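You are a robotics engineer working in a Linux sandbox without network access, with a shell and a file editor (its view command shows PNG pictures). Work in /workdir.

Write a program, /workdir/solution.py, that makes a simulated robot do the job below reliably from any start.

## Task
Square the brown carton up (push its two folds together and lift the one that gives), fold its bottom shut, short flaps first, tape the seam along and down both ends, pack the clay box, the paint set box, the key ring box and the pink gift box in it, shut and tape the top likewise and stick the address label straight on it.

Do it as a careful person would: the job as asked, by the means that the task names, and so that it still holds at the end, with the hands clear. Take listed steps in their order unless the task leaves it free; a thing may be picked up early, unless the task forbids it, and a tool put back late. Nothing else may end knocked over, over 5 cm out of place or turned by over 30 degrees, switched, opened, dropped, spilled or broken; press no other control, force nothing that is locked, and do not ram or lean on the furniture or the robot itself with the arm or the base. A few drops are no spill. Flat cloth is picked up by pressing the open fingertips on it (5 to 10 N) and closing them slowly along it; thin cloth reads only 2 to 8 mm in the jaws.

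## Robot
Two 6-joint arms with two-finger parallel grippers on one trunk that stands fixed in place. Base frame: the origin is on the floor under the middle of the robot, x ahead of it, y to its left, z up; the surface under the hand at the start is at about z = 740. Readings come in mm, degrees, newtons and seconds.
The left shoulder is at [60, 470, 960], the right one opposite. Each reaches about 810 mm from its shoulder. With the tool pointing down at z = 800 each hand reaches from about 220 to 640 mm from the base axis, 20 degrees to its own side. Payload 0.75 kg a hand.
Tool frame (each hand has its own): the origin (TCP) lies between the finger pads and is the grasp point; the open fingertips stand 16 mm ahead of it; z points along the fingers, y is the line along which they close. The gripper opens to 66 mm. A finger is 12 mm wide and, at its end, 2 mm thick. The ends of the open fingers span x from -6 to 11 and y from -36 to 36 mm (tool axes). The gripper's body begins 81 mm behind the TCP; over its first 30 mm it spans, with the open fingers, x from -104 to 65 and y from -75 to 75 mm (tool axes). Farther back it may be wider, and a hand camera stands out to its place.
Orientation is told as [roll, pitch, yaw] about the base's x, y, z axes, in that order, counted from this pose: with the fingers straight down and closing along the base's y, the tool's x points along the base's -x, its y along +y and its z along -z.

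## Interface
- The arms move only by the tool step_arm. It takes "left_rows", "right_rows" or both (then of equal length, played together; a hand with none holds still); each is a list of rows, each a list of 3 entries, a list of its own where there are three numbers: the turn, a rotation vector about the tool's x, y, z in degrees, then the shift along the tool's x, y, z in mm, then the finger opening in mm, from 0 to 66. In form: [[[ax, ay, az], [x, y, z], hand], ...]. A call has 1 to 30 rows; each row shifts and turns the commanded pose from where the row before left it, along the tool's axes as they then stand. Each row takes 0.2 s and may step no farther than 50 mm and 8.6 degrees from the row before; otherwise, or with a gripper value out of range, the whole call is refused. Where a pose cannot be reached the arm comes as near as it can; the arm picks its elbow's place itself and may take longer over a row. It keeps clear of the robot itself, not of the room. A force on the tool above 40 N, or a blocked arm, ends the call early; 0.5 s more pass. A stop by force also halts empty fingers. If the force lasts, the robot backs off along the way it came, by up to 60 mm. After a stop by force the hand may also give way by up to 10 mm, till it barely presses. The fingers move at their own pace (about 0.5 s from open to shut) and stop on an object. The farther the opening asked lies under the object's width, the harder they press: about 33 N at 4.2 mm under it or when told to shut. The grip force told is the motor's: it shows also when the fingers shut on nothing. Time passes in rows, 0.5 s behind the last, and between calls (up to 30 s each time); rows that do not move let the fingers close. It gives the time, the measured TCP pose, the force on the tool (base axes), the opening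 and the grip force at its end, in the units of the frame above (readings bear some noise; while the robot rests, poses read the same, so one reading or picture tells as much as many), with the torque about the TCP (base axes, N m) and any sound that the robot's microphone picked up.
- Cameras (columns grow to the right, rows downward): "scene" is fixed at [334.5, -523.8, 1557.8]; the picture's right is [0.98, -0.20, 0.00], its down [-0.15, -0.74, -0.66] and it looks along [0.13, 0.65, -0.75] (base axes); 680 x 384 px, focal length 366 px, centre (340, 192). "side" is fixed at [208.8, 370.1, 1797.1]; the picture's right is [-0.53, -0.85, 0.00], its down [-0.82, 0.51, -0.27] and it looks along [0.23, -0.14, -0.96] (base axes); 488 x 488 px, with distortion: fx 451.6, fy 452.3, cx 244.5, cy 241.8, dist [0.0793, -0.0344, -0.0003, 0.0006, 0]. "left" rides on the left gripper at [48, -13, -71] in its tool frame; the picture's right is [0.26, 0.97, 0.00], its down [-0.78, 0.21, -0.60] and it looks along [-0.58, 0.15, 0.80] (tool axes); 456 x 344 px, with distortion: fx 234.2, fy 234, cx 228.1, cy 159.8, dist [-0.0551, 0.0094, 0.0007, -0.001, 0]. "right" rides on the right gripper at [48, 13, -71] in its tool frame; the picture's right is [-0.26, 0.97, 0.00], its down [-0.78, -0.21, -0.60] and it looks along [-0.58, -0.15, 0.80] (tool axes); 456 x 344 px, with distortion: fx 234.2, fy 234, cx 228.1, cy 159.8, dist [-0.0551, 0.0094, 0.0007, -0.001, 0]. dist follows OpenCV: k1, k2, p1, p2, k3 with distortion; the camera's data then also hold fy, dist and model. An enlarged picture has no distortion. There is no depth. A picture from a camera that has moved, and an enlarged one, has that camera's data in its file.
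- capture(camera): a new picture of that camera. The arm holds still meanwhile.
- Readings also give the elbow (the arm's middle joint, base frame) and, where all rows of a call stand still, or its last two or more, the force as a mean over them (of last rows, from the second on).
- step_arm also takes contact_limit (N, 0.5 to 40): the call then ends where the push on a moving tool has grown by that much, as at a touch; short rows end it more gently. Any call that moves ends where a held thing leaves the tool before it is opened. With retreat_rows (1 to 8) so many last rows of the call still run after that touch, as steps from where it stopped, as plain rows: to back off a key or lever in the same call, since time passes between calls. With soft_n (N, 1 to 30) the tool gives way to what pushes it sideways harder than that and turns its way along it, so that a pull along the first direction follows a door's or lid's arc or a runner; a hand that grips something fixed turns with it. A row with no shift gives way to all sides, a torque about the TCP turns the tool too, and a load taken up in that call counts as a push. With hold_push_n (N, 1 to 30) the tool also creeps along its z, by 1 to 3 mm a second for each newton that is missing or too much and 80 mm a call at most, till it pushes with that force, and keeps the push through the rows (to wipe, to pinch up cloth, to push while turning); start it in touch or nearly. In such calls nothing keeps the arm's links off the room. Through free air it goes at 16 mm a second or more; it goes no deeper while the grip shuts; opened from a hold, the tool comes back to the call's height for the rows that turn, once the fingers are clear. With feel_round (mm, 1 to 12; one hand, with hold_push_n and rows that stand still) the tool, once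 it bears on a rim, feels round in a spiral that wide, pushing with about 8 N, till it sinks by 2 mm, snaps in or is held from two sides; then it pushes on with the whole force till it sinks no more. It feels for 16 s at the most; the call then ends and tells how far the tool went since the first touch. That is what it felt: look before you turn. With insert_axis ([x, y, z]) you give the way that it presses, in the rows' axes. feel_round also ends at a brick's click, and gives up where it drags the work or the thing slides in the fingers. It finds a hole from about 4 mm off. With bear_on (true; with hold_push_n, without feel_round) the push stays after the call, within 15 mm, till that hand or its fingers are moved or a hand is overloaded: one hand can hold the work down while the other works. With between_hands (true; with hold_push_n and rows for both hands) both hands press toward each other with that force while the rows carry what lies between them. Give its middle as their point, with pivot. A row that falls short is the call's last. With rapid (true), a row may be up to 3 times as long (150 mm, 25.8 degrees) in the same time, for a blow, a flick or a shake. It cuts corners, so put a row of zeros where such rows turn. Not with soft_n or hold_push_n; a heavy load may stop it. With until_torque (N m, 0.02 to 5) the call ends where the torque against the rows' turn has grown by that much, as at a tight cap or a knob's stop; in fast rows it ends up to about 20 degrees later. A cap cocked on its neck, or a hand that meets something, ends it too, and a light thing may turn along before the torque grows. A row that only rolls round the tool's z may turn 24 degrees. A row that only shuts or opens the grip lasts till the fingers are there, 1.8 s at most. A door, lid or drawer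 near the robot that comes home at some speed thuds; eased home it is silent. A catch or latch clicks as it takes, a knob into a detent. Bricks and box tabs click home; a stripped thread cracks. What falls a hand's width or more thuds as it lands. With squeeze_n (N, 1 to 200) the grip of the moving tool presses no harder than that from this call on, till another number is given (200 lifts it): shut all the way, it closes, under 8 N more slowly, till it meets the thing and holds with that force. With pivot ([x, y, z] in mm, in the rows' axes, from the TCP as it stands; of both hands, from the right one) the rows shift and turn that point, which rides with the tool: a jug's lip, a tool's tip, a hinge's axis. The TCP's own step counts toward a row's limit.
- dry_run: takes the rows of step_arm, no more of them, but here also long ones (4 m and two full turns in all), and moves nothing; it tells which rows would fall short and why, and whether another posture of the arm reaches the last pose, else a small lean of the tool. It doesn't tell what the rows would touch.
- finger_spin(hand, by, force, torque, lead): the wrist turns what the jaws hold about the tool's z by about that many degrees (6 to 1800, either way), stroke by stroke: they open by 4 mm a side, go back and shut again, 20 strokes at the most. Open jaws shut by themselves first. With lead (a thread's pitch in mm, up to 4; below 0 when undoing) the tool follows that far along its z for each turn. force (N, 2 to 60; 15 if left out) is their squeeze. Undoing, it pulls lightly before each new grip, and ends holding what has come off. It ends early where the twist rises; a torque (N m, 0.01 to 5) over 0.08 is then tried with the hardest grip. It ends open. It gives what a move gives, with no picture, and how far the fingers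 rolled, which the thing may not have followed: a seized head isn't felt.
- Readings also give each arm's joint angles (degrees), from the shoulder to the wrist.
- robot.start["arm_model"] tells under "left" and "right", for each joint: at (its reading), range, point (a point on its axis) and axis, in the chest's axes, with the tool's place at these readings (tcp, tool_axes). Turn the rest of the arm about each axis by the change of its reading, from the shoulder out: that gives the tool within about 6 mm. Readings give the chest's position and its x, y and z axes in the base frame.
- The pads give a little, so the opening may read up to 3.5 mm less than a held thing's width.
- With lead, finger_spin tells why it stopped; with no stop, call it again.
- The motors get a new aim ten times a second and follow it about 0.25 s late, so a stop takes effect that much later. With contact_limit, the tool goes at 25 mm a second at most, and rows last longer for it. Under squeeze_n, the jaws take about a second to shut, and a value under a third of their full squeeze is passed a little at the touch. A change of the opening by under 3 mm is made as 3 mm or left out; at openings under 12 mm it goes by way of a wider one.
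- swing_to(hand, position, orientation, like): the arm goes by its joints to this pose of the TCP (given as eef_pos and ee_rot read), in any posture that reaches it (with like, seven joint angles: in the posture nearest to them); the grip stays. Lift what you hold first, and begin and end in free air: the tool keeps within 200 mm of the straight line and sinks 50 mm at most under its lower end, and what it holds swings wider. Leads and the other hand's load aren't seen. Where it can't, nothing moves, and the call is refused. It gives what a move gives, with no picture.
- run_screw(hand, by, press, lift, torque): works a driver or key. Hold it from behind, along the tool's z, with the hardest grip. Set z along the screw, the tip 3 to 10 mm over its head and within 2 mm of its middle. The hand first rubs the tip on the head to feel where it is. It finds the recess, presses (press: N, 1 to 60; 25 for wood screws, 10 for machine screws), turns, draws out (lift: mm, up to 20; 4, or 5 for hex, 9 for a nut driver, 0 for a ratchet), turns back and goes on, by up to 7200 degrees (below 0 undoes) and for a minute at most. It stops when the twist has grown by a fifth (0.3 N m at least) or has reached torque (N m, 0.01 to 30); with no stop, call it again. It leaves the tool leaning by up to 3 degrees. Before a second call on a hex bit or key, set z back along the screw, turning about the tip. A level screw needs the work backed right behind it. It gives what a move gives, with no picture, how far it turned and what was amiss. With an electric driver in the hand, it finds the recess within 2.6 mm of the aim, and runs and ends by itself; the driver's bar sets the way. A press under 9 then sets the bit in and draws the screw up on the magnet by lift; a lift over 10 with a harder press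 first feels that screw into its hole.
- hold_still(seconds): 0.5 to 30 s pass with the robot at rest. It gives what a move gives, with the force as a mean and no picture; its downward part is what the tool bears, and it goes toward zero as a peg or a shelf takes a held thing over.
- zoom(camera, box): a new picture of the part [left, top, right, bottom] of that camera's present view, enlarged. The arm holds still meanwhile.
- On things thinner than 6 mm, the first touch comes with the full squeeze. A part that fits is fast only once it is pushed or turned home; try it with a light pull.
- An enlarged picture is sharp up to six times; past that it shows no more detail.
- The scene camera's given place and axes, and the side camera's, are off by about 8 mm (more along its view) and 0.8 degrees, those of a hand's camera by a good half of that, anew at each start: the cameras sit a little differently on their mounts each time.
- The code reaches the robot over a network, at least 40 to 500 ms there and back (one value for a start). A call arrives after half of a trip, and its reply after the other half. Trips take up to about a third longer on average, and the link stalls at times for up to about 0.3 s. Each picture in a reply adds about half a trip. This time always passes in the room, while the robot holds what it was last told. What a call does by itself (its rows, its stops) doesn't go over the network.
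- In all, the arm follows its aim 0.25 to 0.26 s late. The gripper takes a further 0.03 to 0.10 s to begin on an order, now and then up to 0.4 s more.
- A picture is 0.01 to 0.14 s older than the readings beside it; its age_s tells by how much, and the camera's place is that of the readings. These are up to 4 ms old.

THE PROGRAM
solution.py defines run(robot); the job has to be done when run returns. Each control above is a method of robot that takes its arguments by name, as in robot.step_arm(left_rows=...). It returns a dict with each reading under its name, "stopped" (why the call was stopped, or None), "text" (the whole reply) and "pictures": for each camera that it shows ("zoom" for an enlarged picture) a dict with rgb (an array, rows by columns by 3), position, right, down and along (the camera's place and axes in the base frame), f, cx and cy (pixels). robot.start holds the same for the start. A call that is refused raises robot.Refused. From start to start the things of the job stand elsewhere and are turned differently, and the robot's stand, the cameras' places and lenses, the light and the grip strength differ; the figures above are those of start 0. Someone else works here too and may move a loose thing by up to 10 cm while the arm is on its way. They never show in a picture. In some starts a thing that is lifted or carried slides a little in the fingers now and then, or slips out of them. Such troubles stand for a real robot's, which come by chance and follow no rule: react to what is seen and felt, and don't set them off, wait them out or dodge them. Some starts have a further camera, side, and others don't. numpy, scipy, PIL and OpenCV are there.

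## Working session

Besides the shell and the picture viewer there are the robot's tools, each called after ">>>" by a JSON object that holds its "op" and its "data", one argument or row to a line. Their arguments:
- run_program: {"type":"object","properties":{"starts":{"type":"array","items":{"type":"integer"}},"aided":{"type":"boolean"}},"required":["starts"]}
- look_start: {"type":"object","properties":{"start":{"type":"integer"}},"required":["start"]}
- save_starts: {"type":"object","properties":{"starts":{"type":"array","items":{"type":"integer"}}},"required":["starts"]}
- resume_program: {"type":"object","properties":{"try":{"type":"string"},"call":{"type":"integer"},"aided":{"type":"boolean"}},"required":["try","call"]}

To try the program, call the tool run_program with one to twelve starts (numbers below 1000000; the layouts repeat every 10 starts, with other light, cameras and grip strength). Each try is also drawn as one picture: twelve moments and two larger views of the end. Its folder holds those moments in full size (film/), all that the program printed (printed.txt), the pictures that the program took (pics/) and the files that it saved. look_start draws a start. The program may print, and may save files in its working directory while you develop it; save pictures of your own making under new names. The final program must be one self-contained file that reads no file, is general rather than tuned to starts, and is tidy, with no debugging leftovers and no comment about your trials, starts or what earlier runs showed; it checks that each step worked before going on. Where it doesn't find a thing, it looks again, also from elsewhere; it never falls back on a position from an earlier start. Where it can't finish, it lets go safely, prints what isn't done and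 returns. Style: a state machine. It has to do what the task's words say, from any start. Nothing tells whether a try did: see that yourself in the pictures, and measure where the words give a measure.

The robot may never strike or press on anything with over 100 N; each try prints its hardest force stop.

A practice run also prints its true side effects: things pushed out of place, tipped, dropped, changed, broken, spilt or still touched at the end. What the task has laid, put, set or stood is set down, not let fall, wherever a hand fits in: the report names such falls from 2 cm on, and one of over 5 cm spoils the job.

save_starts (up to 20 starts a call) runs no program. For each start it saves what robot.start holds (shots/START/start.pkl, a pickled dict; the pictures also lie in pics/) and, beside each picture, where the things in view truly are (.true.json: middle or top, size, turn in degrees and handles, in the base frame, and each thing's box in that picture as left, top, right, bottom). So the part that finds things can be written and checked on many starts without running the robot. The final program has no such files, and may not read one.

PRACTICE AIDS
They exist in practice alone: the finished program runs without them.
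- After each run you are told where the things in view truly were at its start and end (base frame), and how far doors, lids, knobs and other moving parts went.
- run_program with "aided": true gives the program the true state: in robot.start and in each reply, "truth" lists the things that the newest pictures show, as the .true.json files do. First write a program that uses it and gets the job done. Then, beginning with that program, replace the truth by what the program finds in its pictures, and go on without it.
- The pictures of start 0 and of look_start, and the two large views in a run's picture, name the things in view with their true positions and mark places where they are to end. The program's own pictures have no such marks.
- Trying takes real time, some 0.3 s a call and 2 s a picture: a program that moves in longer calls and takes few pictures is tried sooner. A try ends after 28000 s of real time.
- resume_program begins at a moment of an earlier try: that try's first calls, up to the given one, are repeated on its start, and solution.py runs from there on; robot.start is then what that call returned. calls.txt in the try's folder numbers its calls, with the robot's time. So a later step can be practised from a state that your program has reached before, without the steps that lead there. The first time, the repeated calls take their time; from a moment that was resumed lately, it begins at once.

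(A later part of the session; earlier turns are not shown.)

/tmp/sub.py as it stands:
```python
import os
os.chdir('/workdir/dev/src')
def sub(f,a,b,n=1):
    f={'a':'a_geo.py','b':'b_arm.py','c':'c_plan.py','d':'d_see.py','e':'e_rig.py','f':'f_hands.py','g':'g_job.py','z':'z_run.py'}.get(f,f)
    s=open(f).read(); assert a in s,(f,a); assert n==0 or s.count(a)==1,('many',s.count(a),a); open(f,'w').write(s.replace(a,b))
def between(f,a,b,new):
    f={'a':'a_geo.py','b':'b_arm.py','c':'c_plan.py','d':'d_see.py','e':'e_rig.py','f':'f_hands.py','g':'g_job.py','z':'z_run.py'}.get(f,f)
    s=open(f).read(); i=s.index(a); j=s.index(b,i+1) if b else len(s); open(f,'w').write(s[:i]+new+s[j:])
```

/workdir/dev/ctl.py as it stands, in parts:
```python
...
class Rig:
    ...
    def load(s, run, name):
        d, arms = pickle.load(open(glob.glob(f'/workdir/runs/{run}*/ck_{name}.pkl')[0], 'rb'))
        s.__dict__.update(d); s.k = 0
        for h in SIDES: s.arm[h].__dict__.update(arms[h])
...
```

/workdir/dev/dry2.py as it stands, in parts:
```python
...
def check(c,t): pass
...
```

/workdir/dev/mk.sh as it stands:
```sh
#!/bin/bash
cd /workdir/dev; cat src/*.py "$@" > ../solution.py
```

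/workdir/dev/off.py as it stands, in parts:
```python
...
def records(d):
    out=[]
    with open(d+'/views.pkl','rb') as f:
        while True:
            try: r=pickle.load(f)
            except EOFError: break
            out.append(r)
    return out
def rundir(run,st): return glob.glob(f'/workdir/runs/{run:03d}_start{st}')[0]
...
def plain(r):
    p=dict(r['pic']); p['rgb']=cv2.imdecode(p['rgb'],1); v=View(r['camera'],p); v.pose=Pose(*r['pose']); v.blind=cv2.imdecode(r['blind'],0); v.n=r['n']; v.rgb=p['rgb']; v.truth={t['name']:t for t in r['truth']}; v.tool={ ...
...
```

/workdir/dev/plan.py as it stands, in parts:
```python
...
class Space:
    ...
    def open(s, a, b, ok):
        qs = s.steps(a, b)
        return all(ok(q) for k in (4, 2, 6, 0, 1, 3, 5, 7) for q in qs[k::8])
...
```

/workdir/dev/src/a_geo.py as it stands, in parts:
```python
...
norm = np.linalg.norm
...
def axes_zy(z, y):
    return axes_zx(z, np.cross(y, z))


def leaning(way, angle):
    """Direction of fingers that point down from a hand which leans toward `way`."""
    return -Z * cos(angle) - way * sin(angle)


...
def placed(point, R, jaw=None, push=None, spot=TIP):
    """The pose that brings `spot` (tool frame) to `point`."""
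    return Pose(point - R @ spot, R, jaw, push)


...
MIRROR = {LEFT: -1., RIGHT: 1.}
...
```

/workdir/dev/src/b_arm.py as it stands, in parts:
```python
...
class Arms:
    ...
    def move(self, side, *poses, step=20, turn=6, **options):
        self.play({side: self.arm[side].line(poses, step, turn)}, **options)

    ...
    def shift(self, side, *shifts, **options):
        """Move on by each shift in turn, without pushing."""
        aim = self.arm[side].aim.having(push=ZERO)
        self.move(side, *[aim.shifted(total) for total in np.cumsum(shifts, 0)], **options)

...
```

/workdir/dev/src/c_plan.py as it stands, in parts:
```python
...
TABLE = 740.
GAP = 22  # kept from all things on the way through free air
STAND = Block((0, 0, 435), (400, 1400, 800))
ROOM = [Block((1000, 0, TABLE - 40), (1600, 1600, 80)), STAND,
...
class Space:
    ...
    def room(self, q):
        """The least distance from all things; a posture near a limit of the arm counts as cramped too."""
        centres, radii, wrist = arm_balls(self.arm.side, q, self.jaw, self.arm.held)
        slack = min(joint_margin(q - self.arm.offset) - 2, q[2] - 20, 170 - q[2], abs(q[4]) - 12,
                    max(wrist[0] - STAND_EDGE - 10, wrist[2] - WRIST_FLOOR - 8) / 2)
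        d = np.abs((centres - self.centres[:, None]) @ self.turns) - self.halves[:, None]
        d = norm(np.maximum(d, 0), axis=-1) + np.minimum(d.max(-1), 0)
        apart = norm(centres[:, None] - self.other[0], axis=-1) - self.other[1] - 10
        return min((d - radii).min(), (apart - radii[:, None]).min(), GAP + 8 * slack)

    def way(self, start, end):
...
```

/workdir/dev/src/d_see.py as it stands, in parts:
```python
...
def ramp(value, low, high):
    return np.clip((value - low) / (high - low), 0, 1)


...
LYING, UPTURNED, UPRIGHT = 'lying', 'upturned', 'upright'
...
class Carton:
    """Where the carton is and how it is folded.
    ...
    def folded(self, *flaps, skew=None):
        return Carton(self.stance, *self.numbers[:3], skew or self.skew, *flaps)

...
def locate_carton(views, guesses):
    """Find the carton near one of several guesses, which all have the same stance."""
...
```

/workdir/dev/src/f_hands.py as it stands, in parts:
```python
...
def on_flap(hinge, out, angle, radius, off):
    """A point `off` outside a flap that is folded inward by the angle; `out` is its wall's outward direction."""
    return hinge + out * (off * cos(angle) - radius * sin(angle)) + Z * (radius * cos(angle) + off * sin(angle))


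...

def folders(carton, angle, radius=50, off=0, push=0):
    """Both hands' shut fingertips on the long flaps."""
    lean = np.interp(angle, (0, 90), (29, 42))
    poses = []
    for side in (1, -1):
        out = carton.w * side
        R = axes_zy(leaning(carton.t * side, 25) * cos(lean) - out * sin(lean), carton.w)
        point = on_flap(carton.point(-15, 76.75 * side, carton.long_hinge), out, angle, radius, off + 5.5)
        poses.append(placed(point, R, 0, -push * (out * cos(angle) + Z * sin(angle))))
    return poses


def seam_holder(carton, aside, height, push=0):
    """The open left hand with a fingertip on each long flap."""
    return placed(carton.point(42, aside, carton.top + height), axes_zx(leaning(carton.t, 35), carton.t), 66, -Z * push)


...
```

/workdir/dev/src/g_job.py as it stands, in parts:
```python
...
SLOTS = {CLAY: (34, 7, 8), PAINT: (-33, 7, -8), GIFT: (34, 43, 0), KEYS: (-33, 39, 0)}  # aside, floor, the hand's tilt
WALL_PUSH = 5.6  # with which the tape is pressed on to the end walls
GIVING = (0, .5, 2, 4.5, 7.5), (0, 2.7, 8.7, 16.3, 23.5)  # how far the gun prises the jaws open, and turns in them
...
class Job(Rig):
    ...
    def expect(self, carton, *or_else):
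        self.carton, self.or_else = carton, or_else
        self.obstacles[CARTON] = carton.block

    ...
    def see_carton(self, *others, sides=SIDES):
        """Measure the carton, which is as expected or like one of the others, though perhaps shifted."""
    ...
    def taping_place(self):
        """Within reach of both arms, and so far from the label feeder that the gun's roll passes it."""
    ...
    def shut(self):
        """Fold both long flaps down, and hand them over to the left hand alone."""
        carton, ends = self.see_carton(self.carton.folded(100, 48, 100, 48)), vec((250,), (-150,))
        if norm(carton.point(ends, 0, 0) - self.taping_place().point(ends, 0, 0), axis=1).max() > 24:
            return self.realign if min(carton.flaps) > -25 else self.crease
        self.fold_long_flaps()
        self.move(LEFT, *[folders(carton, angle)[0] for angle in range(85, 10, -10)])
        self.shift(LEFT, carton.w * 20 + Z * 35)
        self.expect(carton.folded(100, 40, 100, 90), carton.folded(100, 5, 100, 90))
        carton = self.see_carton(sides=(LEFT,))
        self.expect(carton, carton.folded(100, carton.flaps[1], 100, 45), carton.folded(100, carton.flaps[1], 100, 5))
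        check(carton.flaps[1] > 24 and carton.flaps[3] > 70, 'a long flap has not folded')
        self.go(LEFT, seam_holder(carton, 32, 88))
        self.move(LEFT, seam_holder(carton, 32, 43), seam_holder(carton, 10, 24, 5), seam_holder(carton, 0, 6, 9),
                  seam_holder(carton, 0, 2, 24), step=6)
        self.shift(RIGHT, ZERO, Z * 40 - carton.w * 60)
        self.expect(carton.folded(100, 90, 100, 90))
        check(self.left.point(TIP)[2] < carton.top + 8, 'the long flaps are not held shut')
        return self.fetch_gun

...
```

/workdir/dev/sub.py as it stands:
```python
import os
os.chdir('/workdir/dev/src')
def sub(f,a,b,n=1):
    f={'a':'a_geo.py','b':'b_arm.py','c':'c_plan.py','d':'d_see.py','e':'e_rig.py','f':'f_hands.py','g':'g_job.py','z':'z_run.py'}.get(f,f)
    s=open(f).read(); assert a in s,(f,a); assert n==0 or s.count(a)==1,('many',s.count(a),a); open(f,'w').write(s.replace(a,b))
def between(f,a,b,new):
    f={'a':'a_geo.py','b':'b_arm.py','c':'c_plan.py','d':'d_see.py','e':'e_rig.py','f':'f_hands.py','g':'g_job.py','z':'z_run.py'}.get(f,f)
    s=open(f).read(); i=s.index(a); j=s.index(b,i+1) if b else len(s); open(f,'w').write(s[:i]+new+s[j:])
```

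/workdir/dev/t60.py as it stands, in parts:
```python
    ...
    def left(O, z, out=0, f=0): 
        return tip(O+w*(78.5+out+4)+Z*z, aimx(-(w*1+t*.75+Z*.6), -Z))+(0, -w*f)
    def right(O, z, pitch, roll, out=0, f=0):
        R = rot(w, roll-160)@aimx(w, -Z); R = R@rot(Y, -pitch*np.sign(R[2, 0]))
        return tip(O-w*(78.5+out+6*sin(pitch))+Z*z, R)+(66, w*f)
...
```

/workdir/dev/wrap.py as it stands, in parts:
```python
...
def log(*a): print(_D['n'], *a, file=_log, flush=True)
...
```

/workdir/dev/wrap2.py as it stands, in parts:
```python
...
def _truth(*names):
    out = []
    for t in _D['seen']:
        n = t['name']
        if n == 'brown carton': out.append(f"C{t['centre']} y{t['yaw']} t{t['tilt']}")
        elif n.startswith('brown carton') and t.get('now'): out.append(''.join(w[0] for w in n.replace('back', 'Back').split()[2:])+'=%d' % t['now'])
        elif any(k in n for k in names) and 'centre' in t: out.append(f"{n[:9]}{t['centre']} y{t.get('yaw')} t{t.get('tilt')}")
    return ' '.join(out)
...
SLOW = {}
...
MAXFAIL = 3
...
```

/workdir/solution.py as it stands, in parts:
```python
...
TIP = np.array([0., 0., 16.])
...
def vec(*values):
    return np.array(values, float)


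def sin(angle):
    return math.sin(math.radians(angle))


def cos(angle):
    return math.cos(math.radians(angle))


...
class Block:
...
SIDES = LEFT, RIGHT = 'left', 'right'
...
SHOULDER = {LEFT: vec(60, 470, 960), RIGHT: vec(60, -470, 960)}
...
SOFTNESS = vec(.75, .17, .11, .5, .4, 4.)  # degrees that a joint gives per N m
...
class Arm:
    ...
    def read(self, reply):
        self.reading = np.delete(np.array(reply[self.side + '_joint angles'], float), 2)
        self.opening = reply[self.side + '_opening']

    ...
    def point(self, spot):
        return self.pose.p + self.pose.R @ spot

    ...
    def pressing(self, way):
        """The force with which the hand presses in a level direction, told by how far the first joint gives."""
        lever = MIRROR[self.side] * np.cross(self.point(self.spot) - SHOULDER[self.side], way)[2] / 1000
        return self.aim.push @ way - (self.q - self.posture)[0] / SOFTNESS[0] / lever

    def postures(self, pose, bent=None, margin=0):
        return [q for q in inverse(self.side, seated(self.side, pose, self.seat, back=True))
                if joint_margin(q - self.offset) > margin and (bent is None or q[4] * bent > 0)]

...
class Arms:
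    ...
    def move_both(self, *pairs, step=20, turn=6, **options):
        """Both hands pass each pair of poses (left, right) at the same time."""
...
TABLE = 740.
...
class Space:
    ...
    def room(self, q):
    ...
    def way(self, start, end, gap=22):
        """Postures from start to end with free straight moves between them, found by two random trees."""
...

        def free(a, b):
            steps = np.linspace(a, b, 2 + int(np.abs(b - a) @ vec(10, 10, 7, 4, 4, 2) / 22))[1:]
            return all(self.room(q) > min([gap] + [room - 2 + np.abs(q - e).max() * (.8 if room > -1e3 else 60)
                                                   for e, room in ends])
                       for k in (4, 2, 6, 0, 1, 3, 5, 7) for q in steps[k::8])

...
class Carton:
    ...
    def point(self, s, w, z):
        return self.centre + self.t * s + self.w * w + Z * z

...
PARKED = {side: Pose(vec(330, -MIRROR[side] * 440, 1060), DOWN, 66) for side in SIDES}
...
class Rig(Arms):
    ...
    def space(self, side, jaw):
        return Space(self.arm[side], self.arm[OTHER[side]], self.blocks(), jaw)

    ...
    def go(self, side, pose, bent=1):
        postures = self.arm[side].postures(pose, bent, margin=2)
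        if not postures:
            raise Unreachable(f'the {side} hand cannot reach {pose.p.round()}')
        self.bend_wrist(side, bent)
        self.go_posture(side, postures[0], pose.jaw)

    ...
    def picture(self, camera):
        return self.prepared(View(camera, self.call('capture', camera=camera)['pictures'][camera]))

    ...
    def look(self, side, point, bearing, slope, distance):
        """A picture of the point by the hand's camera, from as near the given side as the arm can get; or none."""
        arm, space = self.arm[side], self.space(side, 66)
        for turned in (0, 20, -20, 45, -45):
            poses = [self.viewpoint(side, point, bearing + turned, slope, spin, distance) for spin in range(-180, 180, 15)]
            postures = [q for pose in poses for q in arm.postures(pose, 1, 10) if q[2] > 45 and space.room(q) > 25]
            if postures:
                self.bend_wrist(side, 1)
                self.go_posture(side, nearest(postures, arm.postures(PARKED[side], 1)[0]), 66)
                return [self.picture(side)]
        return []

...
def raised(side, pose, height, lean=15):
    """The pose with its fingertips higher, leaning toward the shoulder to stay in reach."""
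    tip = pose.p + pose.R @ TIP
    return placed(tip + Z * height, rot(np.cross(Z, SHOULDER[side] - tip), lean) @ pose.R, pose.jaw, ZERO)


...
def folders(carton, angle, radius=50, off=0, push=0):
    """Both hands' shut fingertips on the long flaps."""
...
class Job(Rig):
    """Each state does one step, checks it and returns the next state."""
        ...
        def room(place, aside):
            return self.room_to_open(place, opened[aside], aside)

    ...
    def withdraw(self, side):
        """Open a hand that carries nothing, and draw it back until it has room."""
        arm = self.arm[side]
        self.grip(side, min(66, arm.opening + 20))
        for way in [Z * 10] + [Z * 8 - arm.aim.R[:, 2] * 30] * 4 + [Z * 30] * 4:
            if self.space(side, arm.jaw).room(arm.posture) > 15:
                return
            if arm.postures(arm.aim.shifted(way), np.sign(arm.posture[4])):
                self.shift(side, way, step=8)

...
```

```bash
cd /workdir/dev; cat > /tmp/e.py <<'EOF'
exec(open('/workdir/dev/sub.py').read())
sub('c','''GAP = 22  # kept from all things on the way through free air
''','')
sub('c','''        """The least distance from all things; a posture near a limit of the arm counts as cramped too."""
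''','''        """The least distance from all things, and the least slack to the limits of the arm."""
''')
sub('c','''        return min((d - radii).min(), (apart - radii[:, None]).min(), GAP + 8 * slack)
''','''        return vec(min((d - radii).min(), (apart - radii[:, None]).min()), slack)
''')
sub('c','''        def free(a, b):
            steps = np.linspace(a, b, 2 + int(np.abs(b - a) @ vec(10, 10, 7, 4, 4, 2) / 22))[1:]
            return all(self.room(q) > min([GAP] + [room - 2 + np.abs(q - e).max() * .8 for e, room in ends])
                       for k in (4, 2, 6, 0, 1, 3, 5, 7) for q in steps[k::8])
''','''        def needed(q):
            return np.min([(22, 0)] + [room - (2, .5) + np.abs(q - e).max() * vec(.8, .2) for e, room in ends], 0)

        def free(a, b):
            steps = np.linspace(a, b, 2 + int(np.abs(b - a) @ vec(10, 10, 7, 4, 4, 2) / 22))[1:]
            return all((self.room(q) > needed(q)).all() for k in (4, 2, 6, 0, 1, 3, 5, 7) for q in steps[k::8])
''')
sub('e','''            postures = [q for pose in poses for q in arm.postures(pose, 1, 10) if q[2] > 45 and space.room(q) > 25]
''','''            postures = [q for pose in poses for q in arm.postures(pose, 1, 10)
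                        if q[2] > 45 and (space.room(q) > (25, 0)).all()]
''')
sub('g','room(arm.posture) > 15:','room(arm.posture)[0] > 15:')
EOF
python /tmp/e.py; cat > /tmp/x.py <<'EOF'
STOP='fetch_gun'; MAXFAIL=0
def fold_long_flaps(self):
    carton = self.carton
    first = min(carton.flaps[1], carton.flaps[3])
    spread = first < -25
    def hands(angle, off, push=0):
        return folders(carton, angle, np.interp(angle, (-55, -24, 55, 90), (65, 54, 54, 50)), off, push)
    ready = folders(carton, first - 17, 88) if spread else folders(carton, first, 66, 24)
    for side, pose in zip(SIDES, ready):
        self.go(side, raised(side, pose, 50, 12))
    self.move_both(ready, step=12)
    self.move_both(hands(first, 4), step=6)
    angles = np.append(np.arange(first + 4, 90, 4), 92)
    for k in range(0, len(angles), 2):
        self.move_both(*[hands(a, -2, min(8, 1 + (a-first)*.1)) for a in angles[k:k+2]])
        a = angles[k:k+2][-1]; out=[]
        for arm, sg in ((self.left,1),(self.right,-1)):
            e = arm.point(TIP)-arm.aim.p-arm.aim.R@TIP; o=carton.w*sg
            out.append(vec(-e@(o*cos(a)+Z*sin(a)), e@(Z*cos(a)-o*sin(a)), e@carton.t))
        F = self.left.pressing(-carton.w)+self.left.bias[0]/SOFTNESS[0]/(np.cross(self.left.point(TIP)-SHOULDER[LEFT], carton.w)[2]/1000)
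        self.left.bias[0] += .8*(self.left.posture-self.left.q)[0]
        self.picture('scene'); log('   a %.0f'%a, 'L(ahead,radial,t)', out[0], 'R', out[1], 'Fh %.1f'%F, 'bias %.2f'%self.left.bias[0], _truth()[:70])
    self.left.bias[0]=0
    check(max(arm.point(TIP)[2] for arm in self.arm.values()) < carton.top + 9, 'the long flaps do not go down')
Job.fold_long_flaps=fold_long_flaps
EOF
./mk.sh wrap.py wrap2.py; python - <<'EOF'
import os,pickle,glob
os.environ['DRY']='1'; os.chdir('/tmp/dry')
exec(open('/workdir/solution.py').read())
for f in ['/workdir/runs/111_start68/start.pkl']:
    class Rb: start=pickle.load(open(f,'rb'))
    j=Job(Rb); j.obstacles={'things': Block((500, 0, TABLE + 40), (500, 1300, 90))}
    j.left.posture=j.left.postures(PARKED[LEFT],1)[0]
    t=time.time(); print(np.array(j.space(RIGHT,66).way(j.right.posture,j.right.postures(PARKED[RIGHT],1)[0])),time.time()-t)
EOF
python dry2.py 0 | tail -1;  ./mk.sh wrap.py wrap2.py /tmp/x.py
```

```text
[[ 58.5  55.7  15.4   0.  110.5  58.2]
 [  6.3 -16.6 107.5   0.   89.1   6.3]] 0.017492294311523438
0 calls 345 cpu 7
```

>>> {"op": "resume_program", "data": {
  "try": "111_start69",
  "call": 410,
  "aided": true
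}}

```text
start 69: the program ran to its end; ended at 930 s after 63 calls; force stops 0; side effects: carton back top is still touched; carton front top is still touched; picture: runs/112_start69/film.png
truly, at the start (base frame, mm): brown carton middle [430.0, 100.0, 742.0], turned -90.0 degrees; clay box middle [344.0, 476.0, 765.0], turned 67.0 degrees; brown carton inside top [385.0, 100.0, 818.0], turned -90.0 degrees; paint set box middle [415.0, 441.0, 763.0], turned 60.0 degrees; key ring box middle [487.0, 406.0, 761.0], turned 70.0 degrees; pink gift box middle [559.0, 371.0, 767.0], turned 57.0 degrees; address label middle [469.0, -250.0, 815.0], turned -90.0 degrees; brown carton back bottom flap middle [341.0, -50.0, 751.0], turned to 0.0 degrees (shut 90.0, open 0.0); brown carton back wall middle [430.0, -50.0, 751.0], turned to 178.0 degrees (shut 90.0, open 0.0); brown carton right bottom flap middle [345.0, -85.0, 744.0], turned to -0.0 degrees (shut 90.0, open 0.0); brown carton front bottom flap middle [341.0, 100.0, 742.0], turned to 0.0 degrees (shut 90.0, open 0.0); order ware board middle [449.0, 419.0, 744.0], turned 64.0 degrees; brown carton left bottom flap middle [345.0, 135.0, 748.0], turned to 0.0 degrees (shut 90.0, open 0.0); brown carton back top flap middle [519.0, -50.0, 751.0], turned to 0.0 degrees (shut 90.0, open 0.0); brown carton left wall middle [430.0, 135.0, 748.0], turned to 2.0 degrees (shut 90.0, open 0.0); brown carton front top flap middle [519.0, 100.0, 742.0], turned to 0.0 degrees (shut 90.0, open 0.0)
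truly, at the end (base frame, mm): brown carton middle [377.0, -98.0, 792.0], turned 140.0 degrees; key ring box middle [409.0, -59.0, 787.0], turned 140.0 degrees; pink gift box middle [444.0, -14.0, 797.0], turned 50.0 degrees; address label middle [469.0, -250.0, 815.0], turned -90.0 degrees; brown carton right top flap middle [367.0, 12.0, 831.0], turned to 102.6 degrees (shut 90.0, open 0.0); brown carton back top flap middle [446.0, -5.0, 843.0], turned to 90.6 degrees (shut 90.0, open 0.0); brown carton front top flap middle [401.0, -68.0, 842.0], turned to 90.7 degrees (shut 90.0, open 0.0); brown carton right wall middle [338.0, 35.0, 792.0], turned to 87.4 degrees (shut 90.0, open 0.0); brown carton back wall middle [471.0, 24.0, 792.0], turned to 92.6 degrees (shut 90.0, open 0.0); brown carton left top flap middle [480.0, -86.0, 829.0], turned to 104.5 degrees (shut 90.0, open 0.0); brown carton front bottom flap middle [401.0, -68.0, 742.0], turned to 90.0 degrees (shut 90.0, open 0.0); brown carton left bottom flap middle [479.0, -86.0, 745.0], turned to 89.7 degrees (shut 90.0, open 0.0); brown carton left wall middle [509.0, -109.0, 792.0], turned to 87.4 degrees (shut 90.0, open 0.0); label feeder middle [495.0, -250.0, 777.0], turned -90.0 degrees; red tape gun middle [467.0, -408.0, 769.0], turned 1.0 degrees; order ware board middle [449.0, 419.0, 744.0], turned 64.0 degrees
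truly, parts that move: brown carton back bottom flap turns from 90 (shut) to 0 (open) degrees: 0 at the start, -3.1 to 90.9 on the way, 90 at the end; brown carton back wall turns from 90 (shut) to 0 (open) degrees: 178 at the start, 70.9 to 178 on the way, 92.6 at the end; brown carton right bottom flap turns from 90 (shut) to 0 (open) degrees: -0 at the start, -0.1 to 172 on the way, 89.7 at the end; brown carton front bottom flap turns from 90 (shut) to 0 (open) degrees: 0 at the start, 0 to 90.9 on the way, 90 at the end; brown carton left bottom flap turns from 90 (shut) to 0 (open) degrees: 0 at the start, -0.3 to 172 on the way, 89.7 at the end; brown carton back top flap turns from 90 (shut) to 0 (open) degrees: 0 at the start, -114.2 to 90.6 on the way, 90.6 at the end; brown carton left wall turns from 90 (shut) to 0 (open) degrees: 2 at the start, 2 to 109.1 on the way, 87.4 at the end; brown carton front top flap turns from 90 (shut) to 0 (open) degrees: 0 at the start, -121.2 to 90.7 on the way, 90.7 at the end
ended in fetch_gun
```

```bash
cd /workdir; grep " a -\?[0-9]" runs/112_start69/log.txt | cut -c1-190; tail -12 runs/112_start69/log.txt | cut -c1-150
```

```text
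422    a -55 L(ahead,radial,t) [ 3.3  0.7 -2.9] R [-0.5 -0.6  0.1] Fh 1.3 bias 0.14 C[376.0, -98.0, 792.0] y140.0 t90 Btf=-43 ftf=-47 Bw=92 ltf=102 rtf=10
424    a -47 L(ahead,radial,t) [ 2.7  2.4 -3.2] R [-0.   0.4 -0.2] Fh 2.1 bias 0.15 C[376.0, -98.0, 792.0] y140.0 t90 ftf=-39 Btf=-36 Bw=92 ltf=102 rtf=10
426    a -39 L(ahead,radial,t) [ 5.5  2.4 -3.4] R [1.8 1.  0. ] Fh 2.4 bias -0.07 C[376.0, -98.0, 792.0] y140.0 t90 ftf=-32 Btf=-26 Bw=92 ltf=102 rtf=10
428    a -31 L(ahead,radial,t) [ 5.1  4.8 -3.3] R [0.1 0.9 0.1] Fh 3.1 bias -0.20 C[376.0, -98.0, 792.0] y140.0 t90 ftf=-25 Btf=-20 Bw=92 ltf=102 rtf=10
430    a -23 L(ahead,radial,t) [11.4  3.  -3.7] R [1.1 0.9 0.1] Fh 2.4 bias -0.87 C[376.0, -98.0, 792.0] y140.0 t90 ftf=-19 Btf=-8 Bw=92 ltf=102 rtf=102
432    a -15 L(ahead,radial,t) [ 5.5  1.6 -1.5] R [ 0.2  0.5 -0.1] Fh 2.8 bias -1.21 C[376.0, -98.0, 792.0] y140.0 t90 Btf=-6 ftf=-13 Bw=92 ltf=102 rtf=102
434    a -7 L(ahead,radial,t) [ 6.2  0.6 -0.3] R [ 0.   0.  -0.3] Fh 2.9 bias -1.58 C[376.0, -98.0, 792.0] y140.0 t90 Btf=0 ftf=-8 Bw=92 ltf=102 rtf=102 l
436    a 1 L(ahead,radial,t) [5.3 1.1 0.3] R [ 1.2 -0.4 -0.2] Fh 3.1 bias -1.92 C[376.0, -98.0, 792.0] y140.0 t90 ftf=0 Btf=9 Bw=92 ltf=102 rtf=102 lw
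438    a 9 L(ahead,radial,t) [5.8 3.3 0.2] R [ 1.8 -1.3 -0.4] Fh 2.7 bias -2.33 C[376.0, -98.0, 792.0] y140.0 t90 ftf=8 Btf=17 Bw=92 ltf=102 rtf=102 l
440    a 17 L(ahead,radial,t) [ 2.5  2.4 -1.5] R [ 1.2 -1.1 -0.4] Fh 2.2 bias -2.51 C[376.0, -98.0, 792.0] y140.0 t90 ftf=15 Btf=21 ltf=102 Bw=92 rtf=102 
442    a 25 L(ahead,radial,t) [-2.7  1.7 -2.4] R [ 1.5 -2.9 -0.5] Fh 2.2 bias -2.40 C[376.0, -98.0, 792.0] y140.0 t90 ftf=24 Btf=25 ltf=102 Bw=92 rtf=102 
444    a 33 L(ahead,radial,t) [-3.5  1.2 -3.1] R [ 1.  -3.  -0.5] Fh 2.0 bias -2.26 C[376.0, -98.0, 792.0] y140.0 t90 ftf=31 Btf=32 ltf=102 Bw=92 rtf=102 
446    a 41 L(ahead,radial,t) [-4.9  0.4 -3.1] R [ 1.5 -2.3 -1.2] Fh 2.0 bias -1.97 C[376.0, -98.0, 792.0] y140.0 t90 ftf=40 Btf=38 ltf=102 Bw=92 rtf=102 
448    a 49 L(ahead,radial,t) [-4.1 -1.3 -2.6] R [ 2.1 -2.7 -0.9] Fh 1.9 bias -1.66 C[376.0, -98.0, 792.0] y140.0 t90 ftf=49 Btf=47 ltf=102 Bw=92 rtf=102 
450    a 57 L(ahead,radial,t) [-1.7 -2.  -1.8] R [ 2.5 -1.2 -1.3] Fh 1.3 bias -1.49 C[376.0, -98.0, 792.0] y140.0 t90 ftf=57 Btf=56 ltf=102 Bw=92 rtf=102 
452    a 65 L(ahead,radial,t) [-1.  -1.6 -1.9] R [ 2.8 -0.8 -1.1] Fh 0.6 bias -1.33 C[376.0, -98.0, 792.0] y140.0 t90 ftf=66 Btf=66 ltf=102 Bw=92 rtf=102 
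454    a 73 L(ahead,radial,t) [-1.2 -1.5 -1.7] R [ 1.6  0.7 -0.6] Fh -0.1 bias -1.18 C[376.0, -98.0, 792.0] y140.0 t90 ftf=74 Btf=73 ltf=102 Bw=92 rtf=102 
456    a 81 L(ahead,radial,t) [-0.4 -0.5 -2. ] R [ 0.8  0.9 -0.9] Fh -1.1 bias -1.13 C[376.0, -98.0, 792.0] y140.0 t90 ftf=81 Btf=82 ltf=102 Bw=92 rtf=102 
458    a 89 L(ahead,radial,t) [-2.4 -1.3 -2.5] R [ 1.5  1.2 -1.1] Fh -1.9 bias -1.01 C[376.0, -98.0, 792.0] y140.0 t90 ftf=90 Btf=87 ltf=102 Bw=92 rtf=102 
460    a 92 L(ahead,radial,t) [ -2.1 -11.7  -6. ] R [-0.5  1.  -0.8] Fh -0.1 bias -0.13 C[376.0, -98.0, 792.0] y140.0 t90 ftf=90 Btf=90 ltf=102 Bw=92 rtf=102 
458    a 89 L(ahead,radial,t) [-2.4 -1.3 -2.5] R [ 1.5  1.2 -1.1] Fh -1.9 bias -1.01 C[376.0, -98.0, 792.0] y140.0 t90 ftf=90 Btf=87 ltf=102 Bw=92 rtf
459   L2155 l e[11.9  5.1  2.4] o0.0 F[-10   7   9] q[55 61] r e[1.3 0.3 0.5] o0.0 F[ 0 -2 11] q[108  26]
460    a 92 L(ahead,radial,t) [ -2.1 -11.7  -6. ] R [-0.5  1.  -0.8] Fh -0.1 bias -0.13 C[376.0, -98.0, 792.0] y140.0 t90 ftf=90 Btf=90 ltf=102 Bw=92 
461   L1560 l e[ 0.6 -1.  -0.5] o0.0 F[ 4 -4 -4] q[56 61]
462   L1561 l e[ 0.5 -2.9 -0.4] o0.0 F[ 3 -3 -6] q[52 66]
466    fit 3 [426.2 -34.9 139.5  93.7 100.   38.2 100.   92.8] doubt [0.2 0.4 0.2 0.2] share 0.90 336
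466    truth C[376.0, -98.0, 792.0] y140.0 t90 ftf=90 ltf=102 Btf=38 rtf=102 fbf=90 lw=87 lbf=89 Bw=92 Bbf=90 rbf=89
468   L1567 l e[8.6 4.3 0.6] o65.8 F[-1  4 24] q[88 28]
469   L1569 r e[-0.   1.6 -0.1] o0.0 F[ 7  6 -6] q[121  27]
469 STATE fetch_gun t 927.7 tries 0
470 END C[376.0, -98.0, 792.0] y140.0 t90 clay box[449.0, -11.0, 763.0] y-42.0 t0 paint set[405.0, -62.0, 761.0] y-41.0 t0 key ring [409.0, -59.0, 787
471 END C[376.0, -98.0, 792.0] y140.0 t90 clay box[449.0, -11.0, 763.0] y-42.0 t0 paint set[405.0, -62.0, 761.0] y-41.0 t0 key ring [409.0, -59.0, 787
```

```bash
cd /workdir/dev; grep -B6 -A12 "FAILED shut" ../runs/111_start67/log.txt | cut -c1-170; cat > /tmp/t.py <<'EOF'
exec(open('/workdir/dev/off.py').read())
for st,spans,g0 in ((69,[(434,439),(449,456),(468,476),(504,510)],(424,-37,140,93)),(64,[(539,544),(549,554)],(420,-36,140,93))):
    R=records(rundir(111,st))
    for a,b in spans:
        V=[plain(r) for r in R if a<=r['n']<=b]
        T={}
        for v in V: T.update(v.truth)
        tr=[round(T.get('brown carton %s top flap'%k,{}).get('now',999)) for k in ('back','front')]
        t=time.time()
        G=[Carton(UPRIGHT,*g0,100,x,100,y) for x in (-58,-22,14,48) for y in (-58,-22,14,48)]
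        f=locate_carton(V,G); print(st,a,len(V),tr,f.x.round(0),round(f.share,2),round(time.time()-t,1))
EOF
python /tmp/t.py
```

```text
404   L1540 l e[ 2.7  1.2 -0.5] o0.0 F[18 -9 -3] q[57 62] r e[-1.6 -1.9 -2.5] o0.0 F[-10  -7   2] q[121  36]
406   L1544 l e[-3.  -5.2  2.2] o0.0 F[-12   8   9] q[57 60] r e[ 1.3  1.1 -0.6] o0.0 F[ 1  0 11] q[106  26]
407   L1558 l e[ 0.  -1.8 -1.3] o0.0 F[ 15 -12  -2] q[58 60]
408   L1559 l e[-0.7 -1.7 -3.2] o0.0 F[ 2 -2 -6] q[54 66]
412    fit 3 [426.7 -31.1 139.6  92.5 100.   13.1 100.   90. ] doubt [0.3 0.3 0.2 0.3] share 0.62 222
412    truth C[376.0, -94.0, 792.0] y139.0 t90 ftf=90 ltf=102 Btf=36 rtf=102 fbf=90 lw=87 lbf=89 Bw=92 Bbf=90
412 FAILED shut Trouble('a long flap has not folded') 
412 STATE recover t 938.6 tries 0
413   L1931 r e[4.6 3.2 7.1] o19.6 F[1 0 4] q[106  26]
414   L1931 r e[3.9 2.3 5.6] o19.8 F[ 5  4 -4] q[105  27]
415   L1931 r e[1.3 1.8 0.9] o20.0 F[ 8  7 -7] q[109  29]
416   L1931 r e[0.4 1.9 1.3] o20.0 F[ 9  6 -6] q[112  32]
417   L1931 r e[0.7 0.9 0.3] o20.0 F[ 8  6 -4] q[114  35]
418   L1931 l e[-2.3  0.9  3.3] o66.0 F[ 6 -5  3] q[60 89]
420 STATE shut t 958.7 tries 1
426    fit 4 [426.5 -30.8 139.2  93.  100.   38.  100.   42.5] doubt [0.2 0.2 0.1 0.2] share 0.81 491
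426    truth C[376.0, -94.0, 792.0] y139.0 t90 ftf=42 Btf=36 rtf=102 ltf=102 rw=87 Bw=92 lw=87 fbf=90
429   L1539 l e[ 0.8 -0.2  1.7] o0.0 F[-14  11  -2] q[55 64] r e[ 0.3 -1.9 -1.3] o0.0 F[-8 -6  0] q[104  37]
430   L1540 l e[ 0.8 -1.2  4.2] o0.0 F[3 0 4] q[56 62] r e[-0.2 -0.8 -1.5] o0.0 F[-6 -6  1] q[103  35]
69 434 4 [3, -6] [477.  18. 137.  94. 100.   4. 100.  -6.] 0.88 3.6
69 449 4 [-35, -6] [452. -42. 147.  94. 100. -35. 100.  -5.] 0.89 3.6
69 468 4 [-22, -22] [413. -27. 142.  94. 100. -21. 100. -22.] 0.9 3.7
69 504 4 [-35, -24] [414. -26. 141.  94. 100. -35. 100. -23.] 0.91 3.8
64 539 4 [10, 31] [488.  40. 128.  93. 100.  11. 100.  32.] 0.97 3.6
64 549 4 [10, 31] [488.  40. 128.  93. 100.  11. 100.  31.] 0.93 3.5
```

```bash
cd /workdir/dev; cat > /tmp/e.py <<'EOF'
exec(open('/workdir/dev/sub.py').read())
between('f','def folders(','def seam_holder','''def folder(carton, side, angle, radius=50, off=0, push=0):
    """A hand's shut fingertips on a long flap: the left ones on the back flap, the right ones on the front flap."""
    out, lean = carton.w * -MIRROR[side], np.interp(angle, (0, 90), (29, 42))
    R = axes_zy(leaning(carton.t * -MIRROR[side], 25) * cos(lean) - out * sin(lean), carton.w)
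    point = on_flap(carton.point(-15, 0, carton.long_hinge) + out * 76.75, out, angle, radius, off + 5.5)
    return placed(point, R, 0, -push * (out * cos(angle) + Z * sin(angle)))


''')
between('g','    def fold_long_flaps','        self.go(LEFT, seam_holder(carton, 32, 88))','''    def fold_long_flaps(self):
        """Both flaps go down at once, so that the pushes cancel."""
        carton, firsts = self.carton, dict(zip(SIDES, self.carton.flaps[1::2]))

        def hand(side, share, off):
            angle = firsts[side] + (92 - firsts[side]) * share
            push = min(FLAP_PUSH, 1 + (angle - firsts[side]) / 10) + 5 * ramp(angle, 84, 92)
            return folder(carton, side, angle, np.interp(angle, (-55, -24, 90), (65, 54, 50)), off, push * (off < 0))

        ready = [folder(carton, side, first - 17, 88) if first < -25 else folder(carton, side, first, 66, 24)
                 for side, first in firsts.items()]
        for side, pose in zip(SIDES, ready):
            self.go(side, raised(side, pose, 50, 12))
        self.move_both(ready, step=12)
        self.move_both([hand(side, 0, 4) for side in SIDES], step=6)
        shares = np.linspace(0, 1, 4 + max(0, int(92 - min(firsts.values())) // 4))[1:]
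        self.move_both(*[[hand(side, share, -2) for side in SIDES] for share in shares])
        check(all(arm.point(TIP)[2] < carton.top + 9 and norm(arm.pose.p - arm.aim.p) < 22 for arm in self.arm.values()),
              'the long flaps do not go down')

    def shut(self):
        """Fold both long flaps down, and hand them over to the left hand alone."""
        angles, ends = (-58, -22, 14, 48), vec((250,), (-150,))
        carton = self.see_carton(*[self.carton.folded(100, back, 100, front) for back in angles for front in angles])
        if norm(carton.point(ends, 0, 0) - self.taping_place().point(ends, 0, 0), axis=1).max() > 24:
            return self.realign if min(carton.flaps) > -25 else self.crease
        self.fold_long_flaps()
        self.move(LEFT, *[folder(carton, LEFT, angle) for angle in range(85, 10, -10)])
        self.shift(LEFT, carton.w * 20 + Z * 35)
        self.expect(carton.folded(100, 42, 100, 90))
        carton = self.see_carton(sides=(LEFT,))
        check(carton.flaps[1] > 20 and carton.flaps[3] > 70, 'a long flap has not folded')
''')
sub('g','''WALL_PUSH = 5.6''','''FLAP_PUSH = 3  # at which a long flap gives
WALL_PUSH = 5.6''')
EOF
python /tmp/e.py; cat > /tmp/x.py <<'EOF'
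STOP='fetch_gun'; MAXFAIL=0; SLOW={'shut':6}
EOF
./mk.sh wrap.py wrap2.py; python dry2.py 0 | grep -i "shut\|done\|calls";  ./mk.sh wrap.py wrap2.py /tmp/x.py
```

```text
All done.
0 calls 345 cpu 7
```

>>> {"op": "resume_program", "data": {
  "try": "111_start69",
  "call": 410,
  "aided": true
}}

```text
start 69: the program ran to its end; ended at 940 s after 85 calls; force stops 0; side effects: carton back top is still touched; carton front top is still touched; picture: runs/113_start69/film.png
truly, at the start (base frame, mm): brown carton middle [430.0, 100.0, 742.0], turned -90.0 degrees; clay box middle [344.0, 476.0, 765.0], turned 67.0 degrees; brown carton inside top [385.0, 100.0, 818.0], turned -90.0 degrees; paint set box middle [415.0, 441.0, 763.0], turned 60.0 degrees; key ring box middle [487.0, 406.0, 761.0], turned 70.0 degrees; pink gift box middle [559.0, 371.0, 767.0], turned 57.0 degrees; address label middle [469.0, -250.0, 815.0], turned -90.0 degrees; brown carton back bottom flap middle [341.0, -50.0, 751.0], turned to 0.0 degrees (shut 90.0, open 0.0); brown carton back wall middle [430.0, -50.0, 751.0], turned to 178.0 degrees (shut 90.0, open 0.0); brown carton right bottom flap middle [345.0, -85.0, 744.0], turned to -0.0 degrees (shut 90.0, open 0.0); brown carton front bottom flap middle [341.0, 100.0, 742.0], turned to 0.0 degrees (shut 90.0, open 0.0); order ware board middle [449.0, 419.0, 744.0], turned 64.0 degrees; brown carton left bottom flap middle [345.0, 135.0, 748.0], turned to 0.0 degrees (shut 90.0, open 0.0); brown carton back top flap middle [519.0, -50.0, 751.0], turned to 0.0 degrees (shut 90.0, open 0.0); brown carton left wall middle [430.0, 135.0, 748.0], turned to 2.0 degrees (shut 90.0, open 0.0); brown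 carton front top flap middle [519.0, 100.0, 742.0], turned to 0.0 degrees (shut 90.0, open 0.0)
truly, at the end (base frame, mm): brown carton middle [376.0, -98.0, 792.0], turned 140.0 degrees; key ring box middle [409.0, -59.0, 787.0], turned 140.0 degrees; pink gift box middle [444.0, -14.0, 797.0], turned 50.0 degrees; address label middle [469.0, -250.0, 815.0], turned -90.0 degrees; brown carton right top flap middle [368.0, 12.0, 831.0], turned to 102.6 degrees (shut 90.0, open 0.0); brown carton back top flap middle [446.0, -5.0, 843.0], turned to 90.6 degrees (shut 90.0, open 0.0); brown carton front top flap middle [401.0, -69.0, 842.0], turned to 90.7 degrees (shut 90.0, open 0.0); brown carton right wall middle [338.0, 35.0, 792.0], turned to 87.4 degrees (shut 90.0, open 0.0); brown carton back wall middle [471.0, 24.0, 792.0], turned to 92.6 degrees (shut 90.0, open 0.0); brown carton left top flap middle [480.0, -87.0, 829.0], turned to 104.5 degrees (shut 90.0, open 0.0); brown carton front bottom flap middle [401.0, -69.0, 742.0], turned to 90.0 degrees (shut 90.0, open 0.0); brown carton left bottom flap middle [479.0, -86.0, 745.0], turned to 89.7 degrees (shut 90.0, open 0.0); brown carton left wall middle [509.0, -109.0, 792.0], turned to 87.4 degrees (shut 90.0, open 0.0); label feeder middle [495.0, -250.0, 777.0], turned -90.0 degrees; red tape gun middle [467.0, -408.0, 769.0], turned 1.0 degrees; order ware board middle [449.0, 419.0, 744.0], turned 64.0 degrees
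truly, parts that move: brown carton back bottom flap turns from 90 (shut) to 0 (open) degrees: 0 at the start, 0 to 90.2 on the way, 90 at the end; brown carton back wall turns from 90 (shut) to 0 (open) degrees: 178 at the start, 92.6 to 178 on the way, 92.6 at the end; brown carton right bottom flap turns from 90 (shut) to 0 (open) degrees: -0 at the start, -0 to 89.9 on the way, 89.7 at the end; brown carton front bottom flap turns from 90 (shut) to 0 (open) degrees: 0 at the start, 0 to 90.2 on the way, 90 at the end; brown carton left bottom flap turns from 90 (shut) to 0 (open) degrees: 0 at the start, 0 to 89.9 on the way, 89.7 at the end; brown carton back top flap turns from 90 (shut) to 0 (open) degrees: 0 at the start, -58.6 to 90.6 on the way, 90.6 at the end; brown carton left wall turns from 90 (shut) to 0 (open) degrees: 2 at the start, 2 to 87.4 on the way, 87.4 at the end; brown carton front top flap turns from 90 (shut) to 0 (open) degrees: 0 at the start, -62 to 90.7 on the way, 90.7 at the end
ended in fetch_gun
```

```bash
cd /workdir; grep -v "fit \|END" runs/113_start69/log.txt | cut -c1-125; echo; grep -B7 -A22 "FAILED tape_seam" runs/111_start66/log.txt | grep -v "L16[4-6]" | cut -c1-170; grep -A28 "STATE tape_first_end" runs/111_start66/log.txt | head -12 | cut -c1-170
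```

```text
410 resumed /workdir/runs/112_start69/ck_410_shut_858.2.pkl
410 STATE shut t 858.2 tries 0
416    truth C[374.0, -100.0, 792.0] y140.0 t90 ftf=-62 Btf=-58 rtf=102 ltf=102 rw=87 Bw=92 lw=87 rbf=89 fbf=90
419   L1538 l e[ 0.5 -2.3  4.3] o0.0 F[-14   7   0] q[54 63] r e[-0.9  1.9 -2. ] o0.0 F[-5 -4  1] q[129  33]
420        C[374.0, -100.0, 792.0] y140.0 t90 ftf=-62 Btf=-58 Bw=92 fbf=90 ltf=102 Bbf=90 rtf=102 lw=87 lbf=89
423   L1539 l e[4.  1.5 1.7] o0.0 F[17 -8 -2] q[56 62] r e[-1.9 -1.8 -3.1] o0.0 F[-9 -8  2] q[123  35]
424        C[376.0, -98.0, 792.0] y140.0 t90 ftf=-60 Btf=-56 Bw=92 ltf=102 fbf=90 rtf=102 Bbf=90 lw=87 lbf=89
427   L1541 l e[ 2.  -1.7  7.8] o0.0 F[18 -9  1] q[56 62] r e[-0.7  0.1  0. ] o0.0 F[-8 -8  3] q[117  38]
428        C[376.0, -98.0, 792.0] y140.0 t90 ftf=-34 Btf=-27 Bw=92 ltf=102 rtf=102 fbf=90 Bbf=90 lw=87 lbf=89 rw=87
431   L1541 l e[-1.4 -4.3  4.3] o0.0 F[10 -4 -3] q[56 61] r e[-0.  -0.3  0.4] o0.0 F[-7 -7  2] q[112  39]
432        C[376.0, -98.0, 792.0] y140.0 t90 ftf=-16 Btf=-7 Bw=92 ltf=102 rtf=102 fbf=90 Bbf=90 lw=87 rw=87 lbf=89
435   L1541 l e[-0.1 -3.5  2.6] o0.0 F[-5  8  2] q[56 61] r e[-0.9 -1.4 -1.7] o0.0 F[-7 -7  3] q[107  40]
436        C[376.0, -98.0, 792.0] y140.0 t90 ftf=0 Btf=11 Bw=92 ltf=102 rtf=102 lw=87 fbf=90 Bbf=90 rw=87 lbf=89
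439   L1541 l e[-0.2 -3.6  2.7] o0.0 F[-1  5  3] q[56 61] r e[-0.5 -0.3 -3. ] o0.0 F[-7 -6  3] q[106  36]
440        C[376.0, -98.0, 792.0] y140.0 t90 ftf=27 Btf=32 ltf=102 Bw=92 rtf=102 lw=87 fbf=90 Bbf=90 lbf=89 rw=87
443   L1541 l e[ 1.  -3.   4.4] o0.0 F[0 3 5] q[56 60] r e[-0.4 -0.3 -0.7] o0.0 F[-2 -3  5] q[105  32]
444        C[376.0, -98.0, 792.0] y140.0 t90 ftf=48 Btf=51 ltf=102 Bw=92 rtf=102 lw=87 fbf=90 Bbf=90 lbf=89 rw=87
447   L1541 l e[ 2.  -1.9  7.1] o0.0 F[1 2 6] q[56 60] r e[-1.1 -0.5  1.5] o0.0 F[ 0 -1  7] q[107  28]
448        C[376.0, -98.0, 792.0] y140.0 t90 ftf=70 Btf=68 ltf=102 Bw=92 rtf=102 lw=87 fbf=90 Bbf=90 lbf=89 rw=87
451   L1541 l e[ 0.  -3.3  2.7] o0.0 F[-7  6  6] q[55 61] r e[-0.5  0.2  0.7] o0.0 F[ 1  0 10] q[108  26]
452        C[376.0, -98.0, 792.0] y140.0 t90 ftf=90 Btf=90 ltf=102 Bw=92 rtf=102 fbf=90 Bbf=90 lw=87 lbf=89 rw=87
455   L1552 l e[-1.  -2.8  0.8] o0.0 F[ 13 -11  -3] q[56 60]
456        C[376.0, -98.0, 792.0] y140.0 t90 ftf=90 Btf=46 ltf=102 rtf=102 Bw=92 fbf=90 lw=87 lbf=89 Bbf=90 rbf=89
459   L1552 l e[-2.1 -1.3 -3.2] o0.0 F[ 4 -3 -6] q[57 61]
460        C[376.0, -98.0, 792.0] y140.0 t90 ftf=90 Btf=38 ltf=102 rtf=102 Bw=92 fbf=90 lw=87 lbf=89 Bbf=90 rbf=89
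463   L1553 l e[-1.2 -5.5 -0.8] o0.0 F[ 4 -3 -5] q[51 66]
464        C[376.0, -98.0, 792.0] y140.0 t90 ftf=90 ltf=102 Btf=38 rtf=102 fbf=90 lw=87 lbf=89 Bw=92 Bbf=90 rbf=89
470    truth C[376.0, -98.0, 792.0] y140.0 t90 ftf=90 ltf=102 Btf=38 rtf=102 fbf=90 lw=87 lbf=89 Bw=92 Bbf=90 rbf=89
472   L1558 l e[-2.6 -4.9  3.8] o66.1 F[0 0 4] q[87 33]
473        C[376.0, -97.0, 792.0] y140.0 t90 ftf=90 Btf=38 ltf=102 rtf=102 fbf=90 lw=87 lbf=89 Bw=92 Bbf=90 rw=87
476   L1558 l e[3.8 1.7 0.5] o66.1 F[-2  7  5] q[88 30]
477        C[376.0, -97.0, 792.0] y140.0 t90 ftf=90 Btf=46 rtf=102 ltf=102 rw=87 fbf=90 lw=87 Bw=92 lbf=89 Bbf=90
480   L1558 l e[ 6.4  3.  -0.9] o66.1 F[-4 10 13] q[88 28]
481        C[376.0, -98.0, 792.0] y140.0 t90 ftf=90 rtf=102 Btf=90 ltf=102 rw=87 Bw=92 fbf=90 lw=87 rbf=89 lbf=89
484   L1558 l e[6.7 3.6 1. ] o66.1 F[-1  7 26] q[88 28]
485        C[376.0, -98.0, 792.0] y140.0 t90 ftf=90 rtf=102 Btf=90 ltf=104 rw=87 Bw=92 fbf=90 lw=87 rbf=89 lbf=89
488   L1560 r e[-1.2  0.8  1.9] o0.0 F[ 6  6 -5] q[121  27]
489        C[376.0, -98.0, 792.0] y140.0 t90 rtf=102 Btf=90 ftf=90 rw=87 Bw=92 rbf=89 ltf=104 Bbf=90 fbf=90 lbf=89
491 STATE fetch_gun t 937.0 tries 0

185       roller s -126 w -5 z -14 aim [-126.5  -11.1  -62. ] push 5.6 F 5.4 give 0.0 dq [ 0.1  0.2 -0.1] o 21.8  
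189   L1674 r e[ 0.2  0.2 -2.9] o21.8 F[12  5 -5] q[111 -35]
189       roller s -109 w -0 z 31 aim [-110.   34.    0.] push 0.0 F 0.6 give 0.0 dq [-0.3  0.4  0.6] o 21.8  
189 STATE tape_seam t 381.3 tries 0
190    fit 1 [82.6 -2.8 -9.7  0. ] doubt [0.1 0.1 0.1 0.1] share 0.34 63
190 FAILED tape_seam Trouble('the tape gun is not to be seen in the hand') 
190 STATE recover t 381.3 tries 0
191   L1926 r e[-0.8 -1.6 -2.7] o21.8 F[  4   1 -10] q[109 -32]
192   L1927 l e[4.  3.3 1.3] o66.0 F[ 0  3 23] q[88 36]
193   L1927 l e[2.7 3.8 5.3] o66.0 F[ 2 -1 -1] q[87 37]
194   L1927 l e[ 0.3  0.2 -1.7] o66.0 F[  6 -10  -1] q[88 41]
195 STATE return_gun t 390.7 tries 0
196   NOTE heard: snap
196   L1708 r e[-0.7 -0.7 -3.4] o21.8 F[  3   1 -10] q[105 -16]
198   L1711 r e[-1.2 -1.4  3.1] o21.8 F[-2  1 -2] q[ 84 100]
199   L1712 r e[-0.  -2.   2.6] o21.8 F[ 0 -1  0] q[86 97]
201   L1714 r e[ 9.4  5.1 13.2] o21.8 F[-5  2 31] q[126  26]
201    note tape gun [ 405.5 -420.3    0.4  766.2] [528.0, -147.0, 1093.0] 44.0
202   L1717 r e[-0.6 -0.6 -0.9] o49.8 F[1 0 4] q[127  26]
203   L1718 r e[ 1.4  1.1 -0.4] o49.8 F[ 0 -1 -7] q[124  41]
203 STATE inspect_tape t 413.2 tries 0
205    fit 1 [ 412.6 -414.4   -0.5  768. ] doubt [0.6 0.2 0.2 1.4] share 1.00 147
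205    note tape gun [ 412.6 -414.4   -0.5  768. ] [463.0, -399.0, 769.0] -1.0
211    fit 4 [409.7 -22.6 133.8  87.3 102.4  54.8 100.   51.9] doubt [0.2 0.2 0.2 0.2] share 0.74 456
211    truth C[353.0, -74.0, 866.0] y-46.0 t90 fbf=53 Bbf=53 lbf=101 lw=87 rbf=101 Bw=92 rw=87 ftf=1
217    gaps 14
217 FAILED inspect_tape Trouble('the tape has gaps') 
217 STATE recover t 432.6 tries 0
164 STATE tape_first_end t 338.4 tries 0
165   L1670 r e[-1.5 -0.6  1.2] o21.8 F[-12  -2  -6] q[ 86 -36]
166    fit 1 [83.1 -2.8 -9.7  0. ] doubt [0.7 0.8 2.4 0.1] share 0.38 70
167    grasp [83.1 -2.8 -9.7  0. ] true [90.2 -0.3 11.8 -0.3  0. ] o 21.8 grip 33.5
168   L1654 r e[-1.   1.4  1.8] o21.8 F[-9  0  1] q[ 89 -52]
168       roller s -142 w -0 z -46 aim [-143.  -47.  -54.] push 0.0 F 0.4 give 0.0 dq [ 0.2 -0.3 -0.2] o 21.8  
169   L1656 r e[ 1.  -2.6 -3.5] o21.8 F[ 16   0 -11] q[ 91 -52]
169       roller s -127 w 3 z -50 aim [-125.  -47.  -54.] push 2.0 F 2.7 give 0.0 dq [-0.3  0.4  0.3] o 21.8  
170   NOTE heard: rip
170   L1659 r e[ 0.6 -3.  -3.2] o21.8 F[ 18  -4 -11] q[ 91 -52]
170       roller s -126 w 4 z -47 aim [-124.   -45.3  -54. ] push 5.6 F 6.3 give 0.0 dq [-0.3  0.2  0.2] o 21.8  RIP
171   L1664 r e[-1.8  2.4  2. ] o21.8 F[-10  -1   0] q[ 90 -52]
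```

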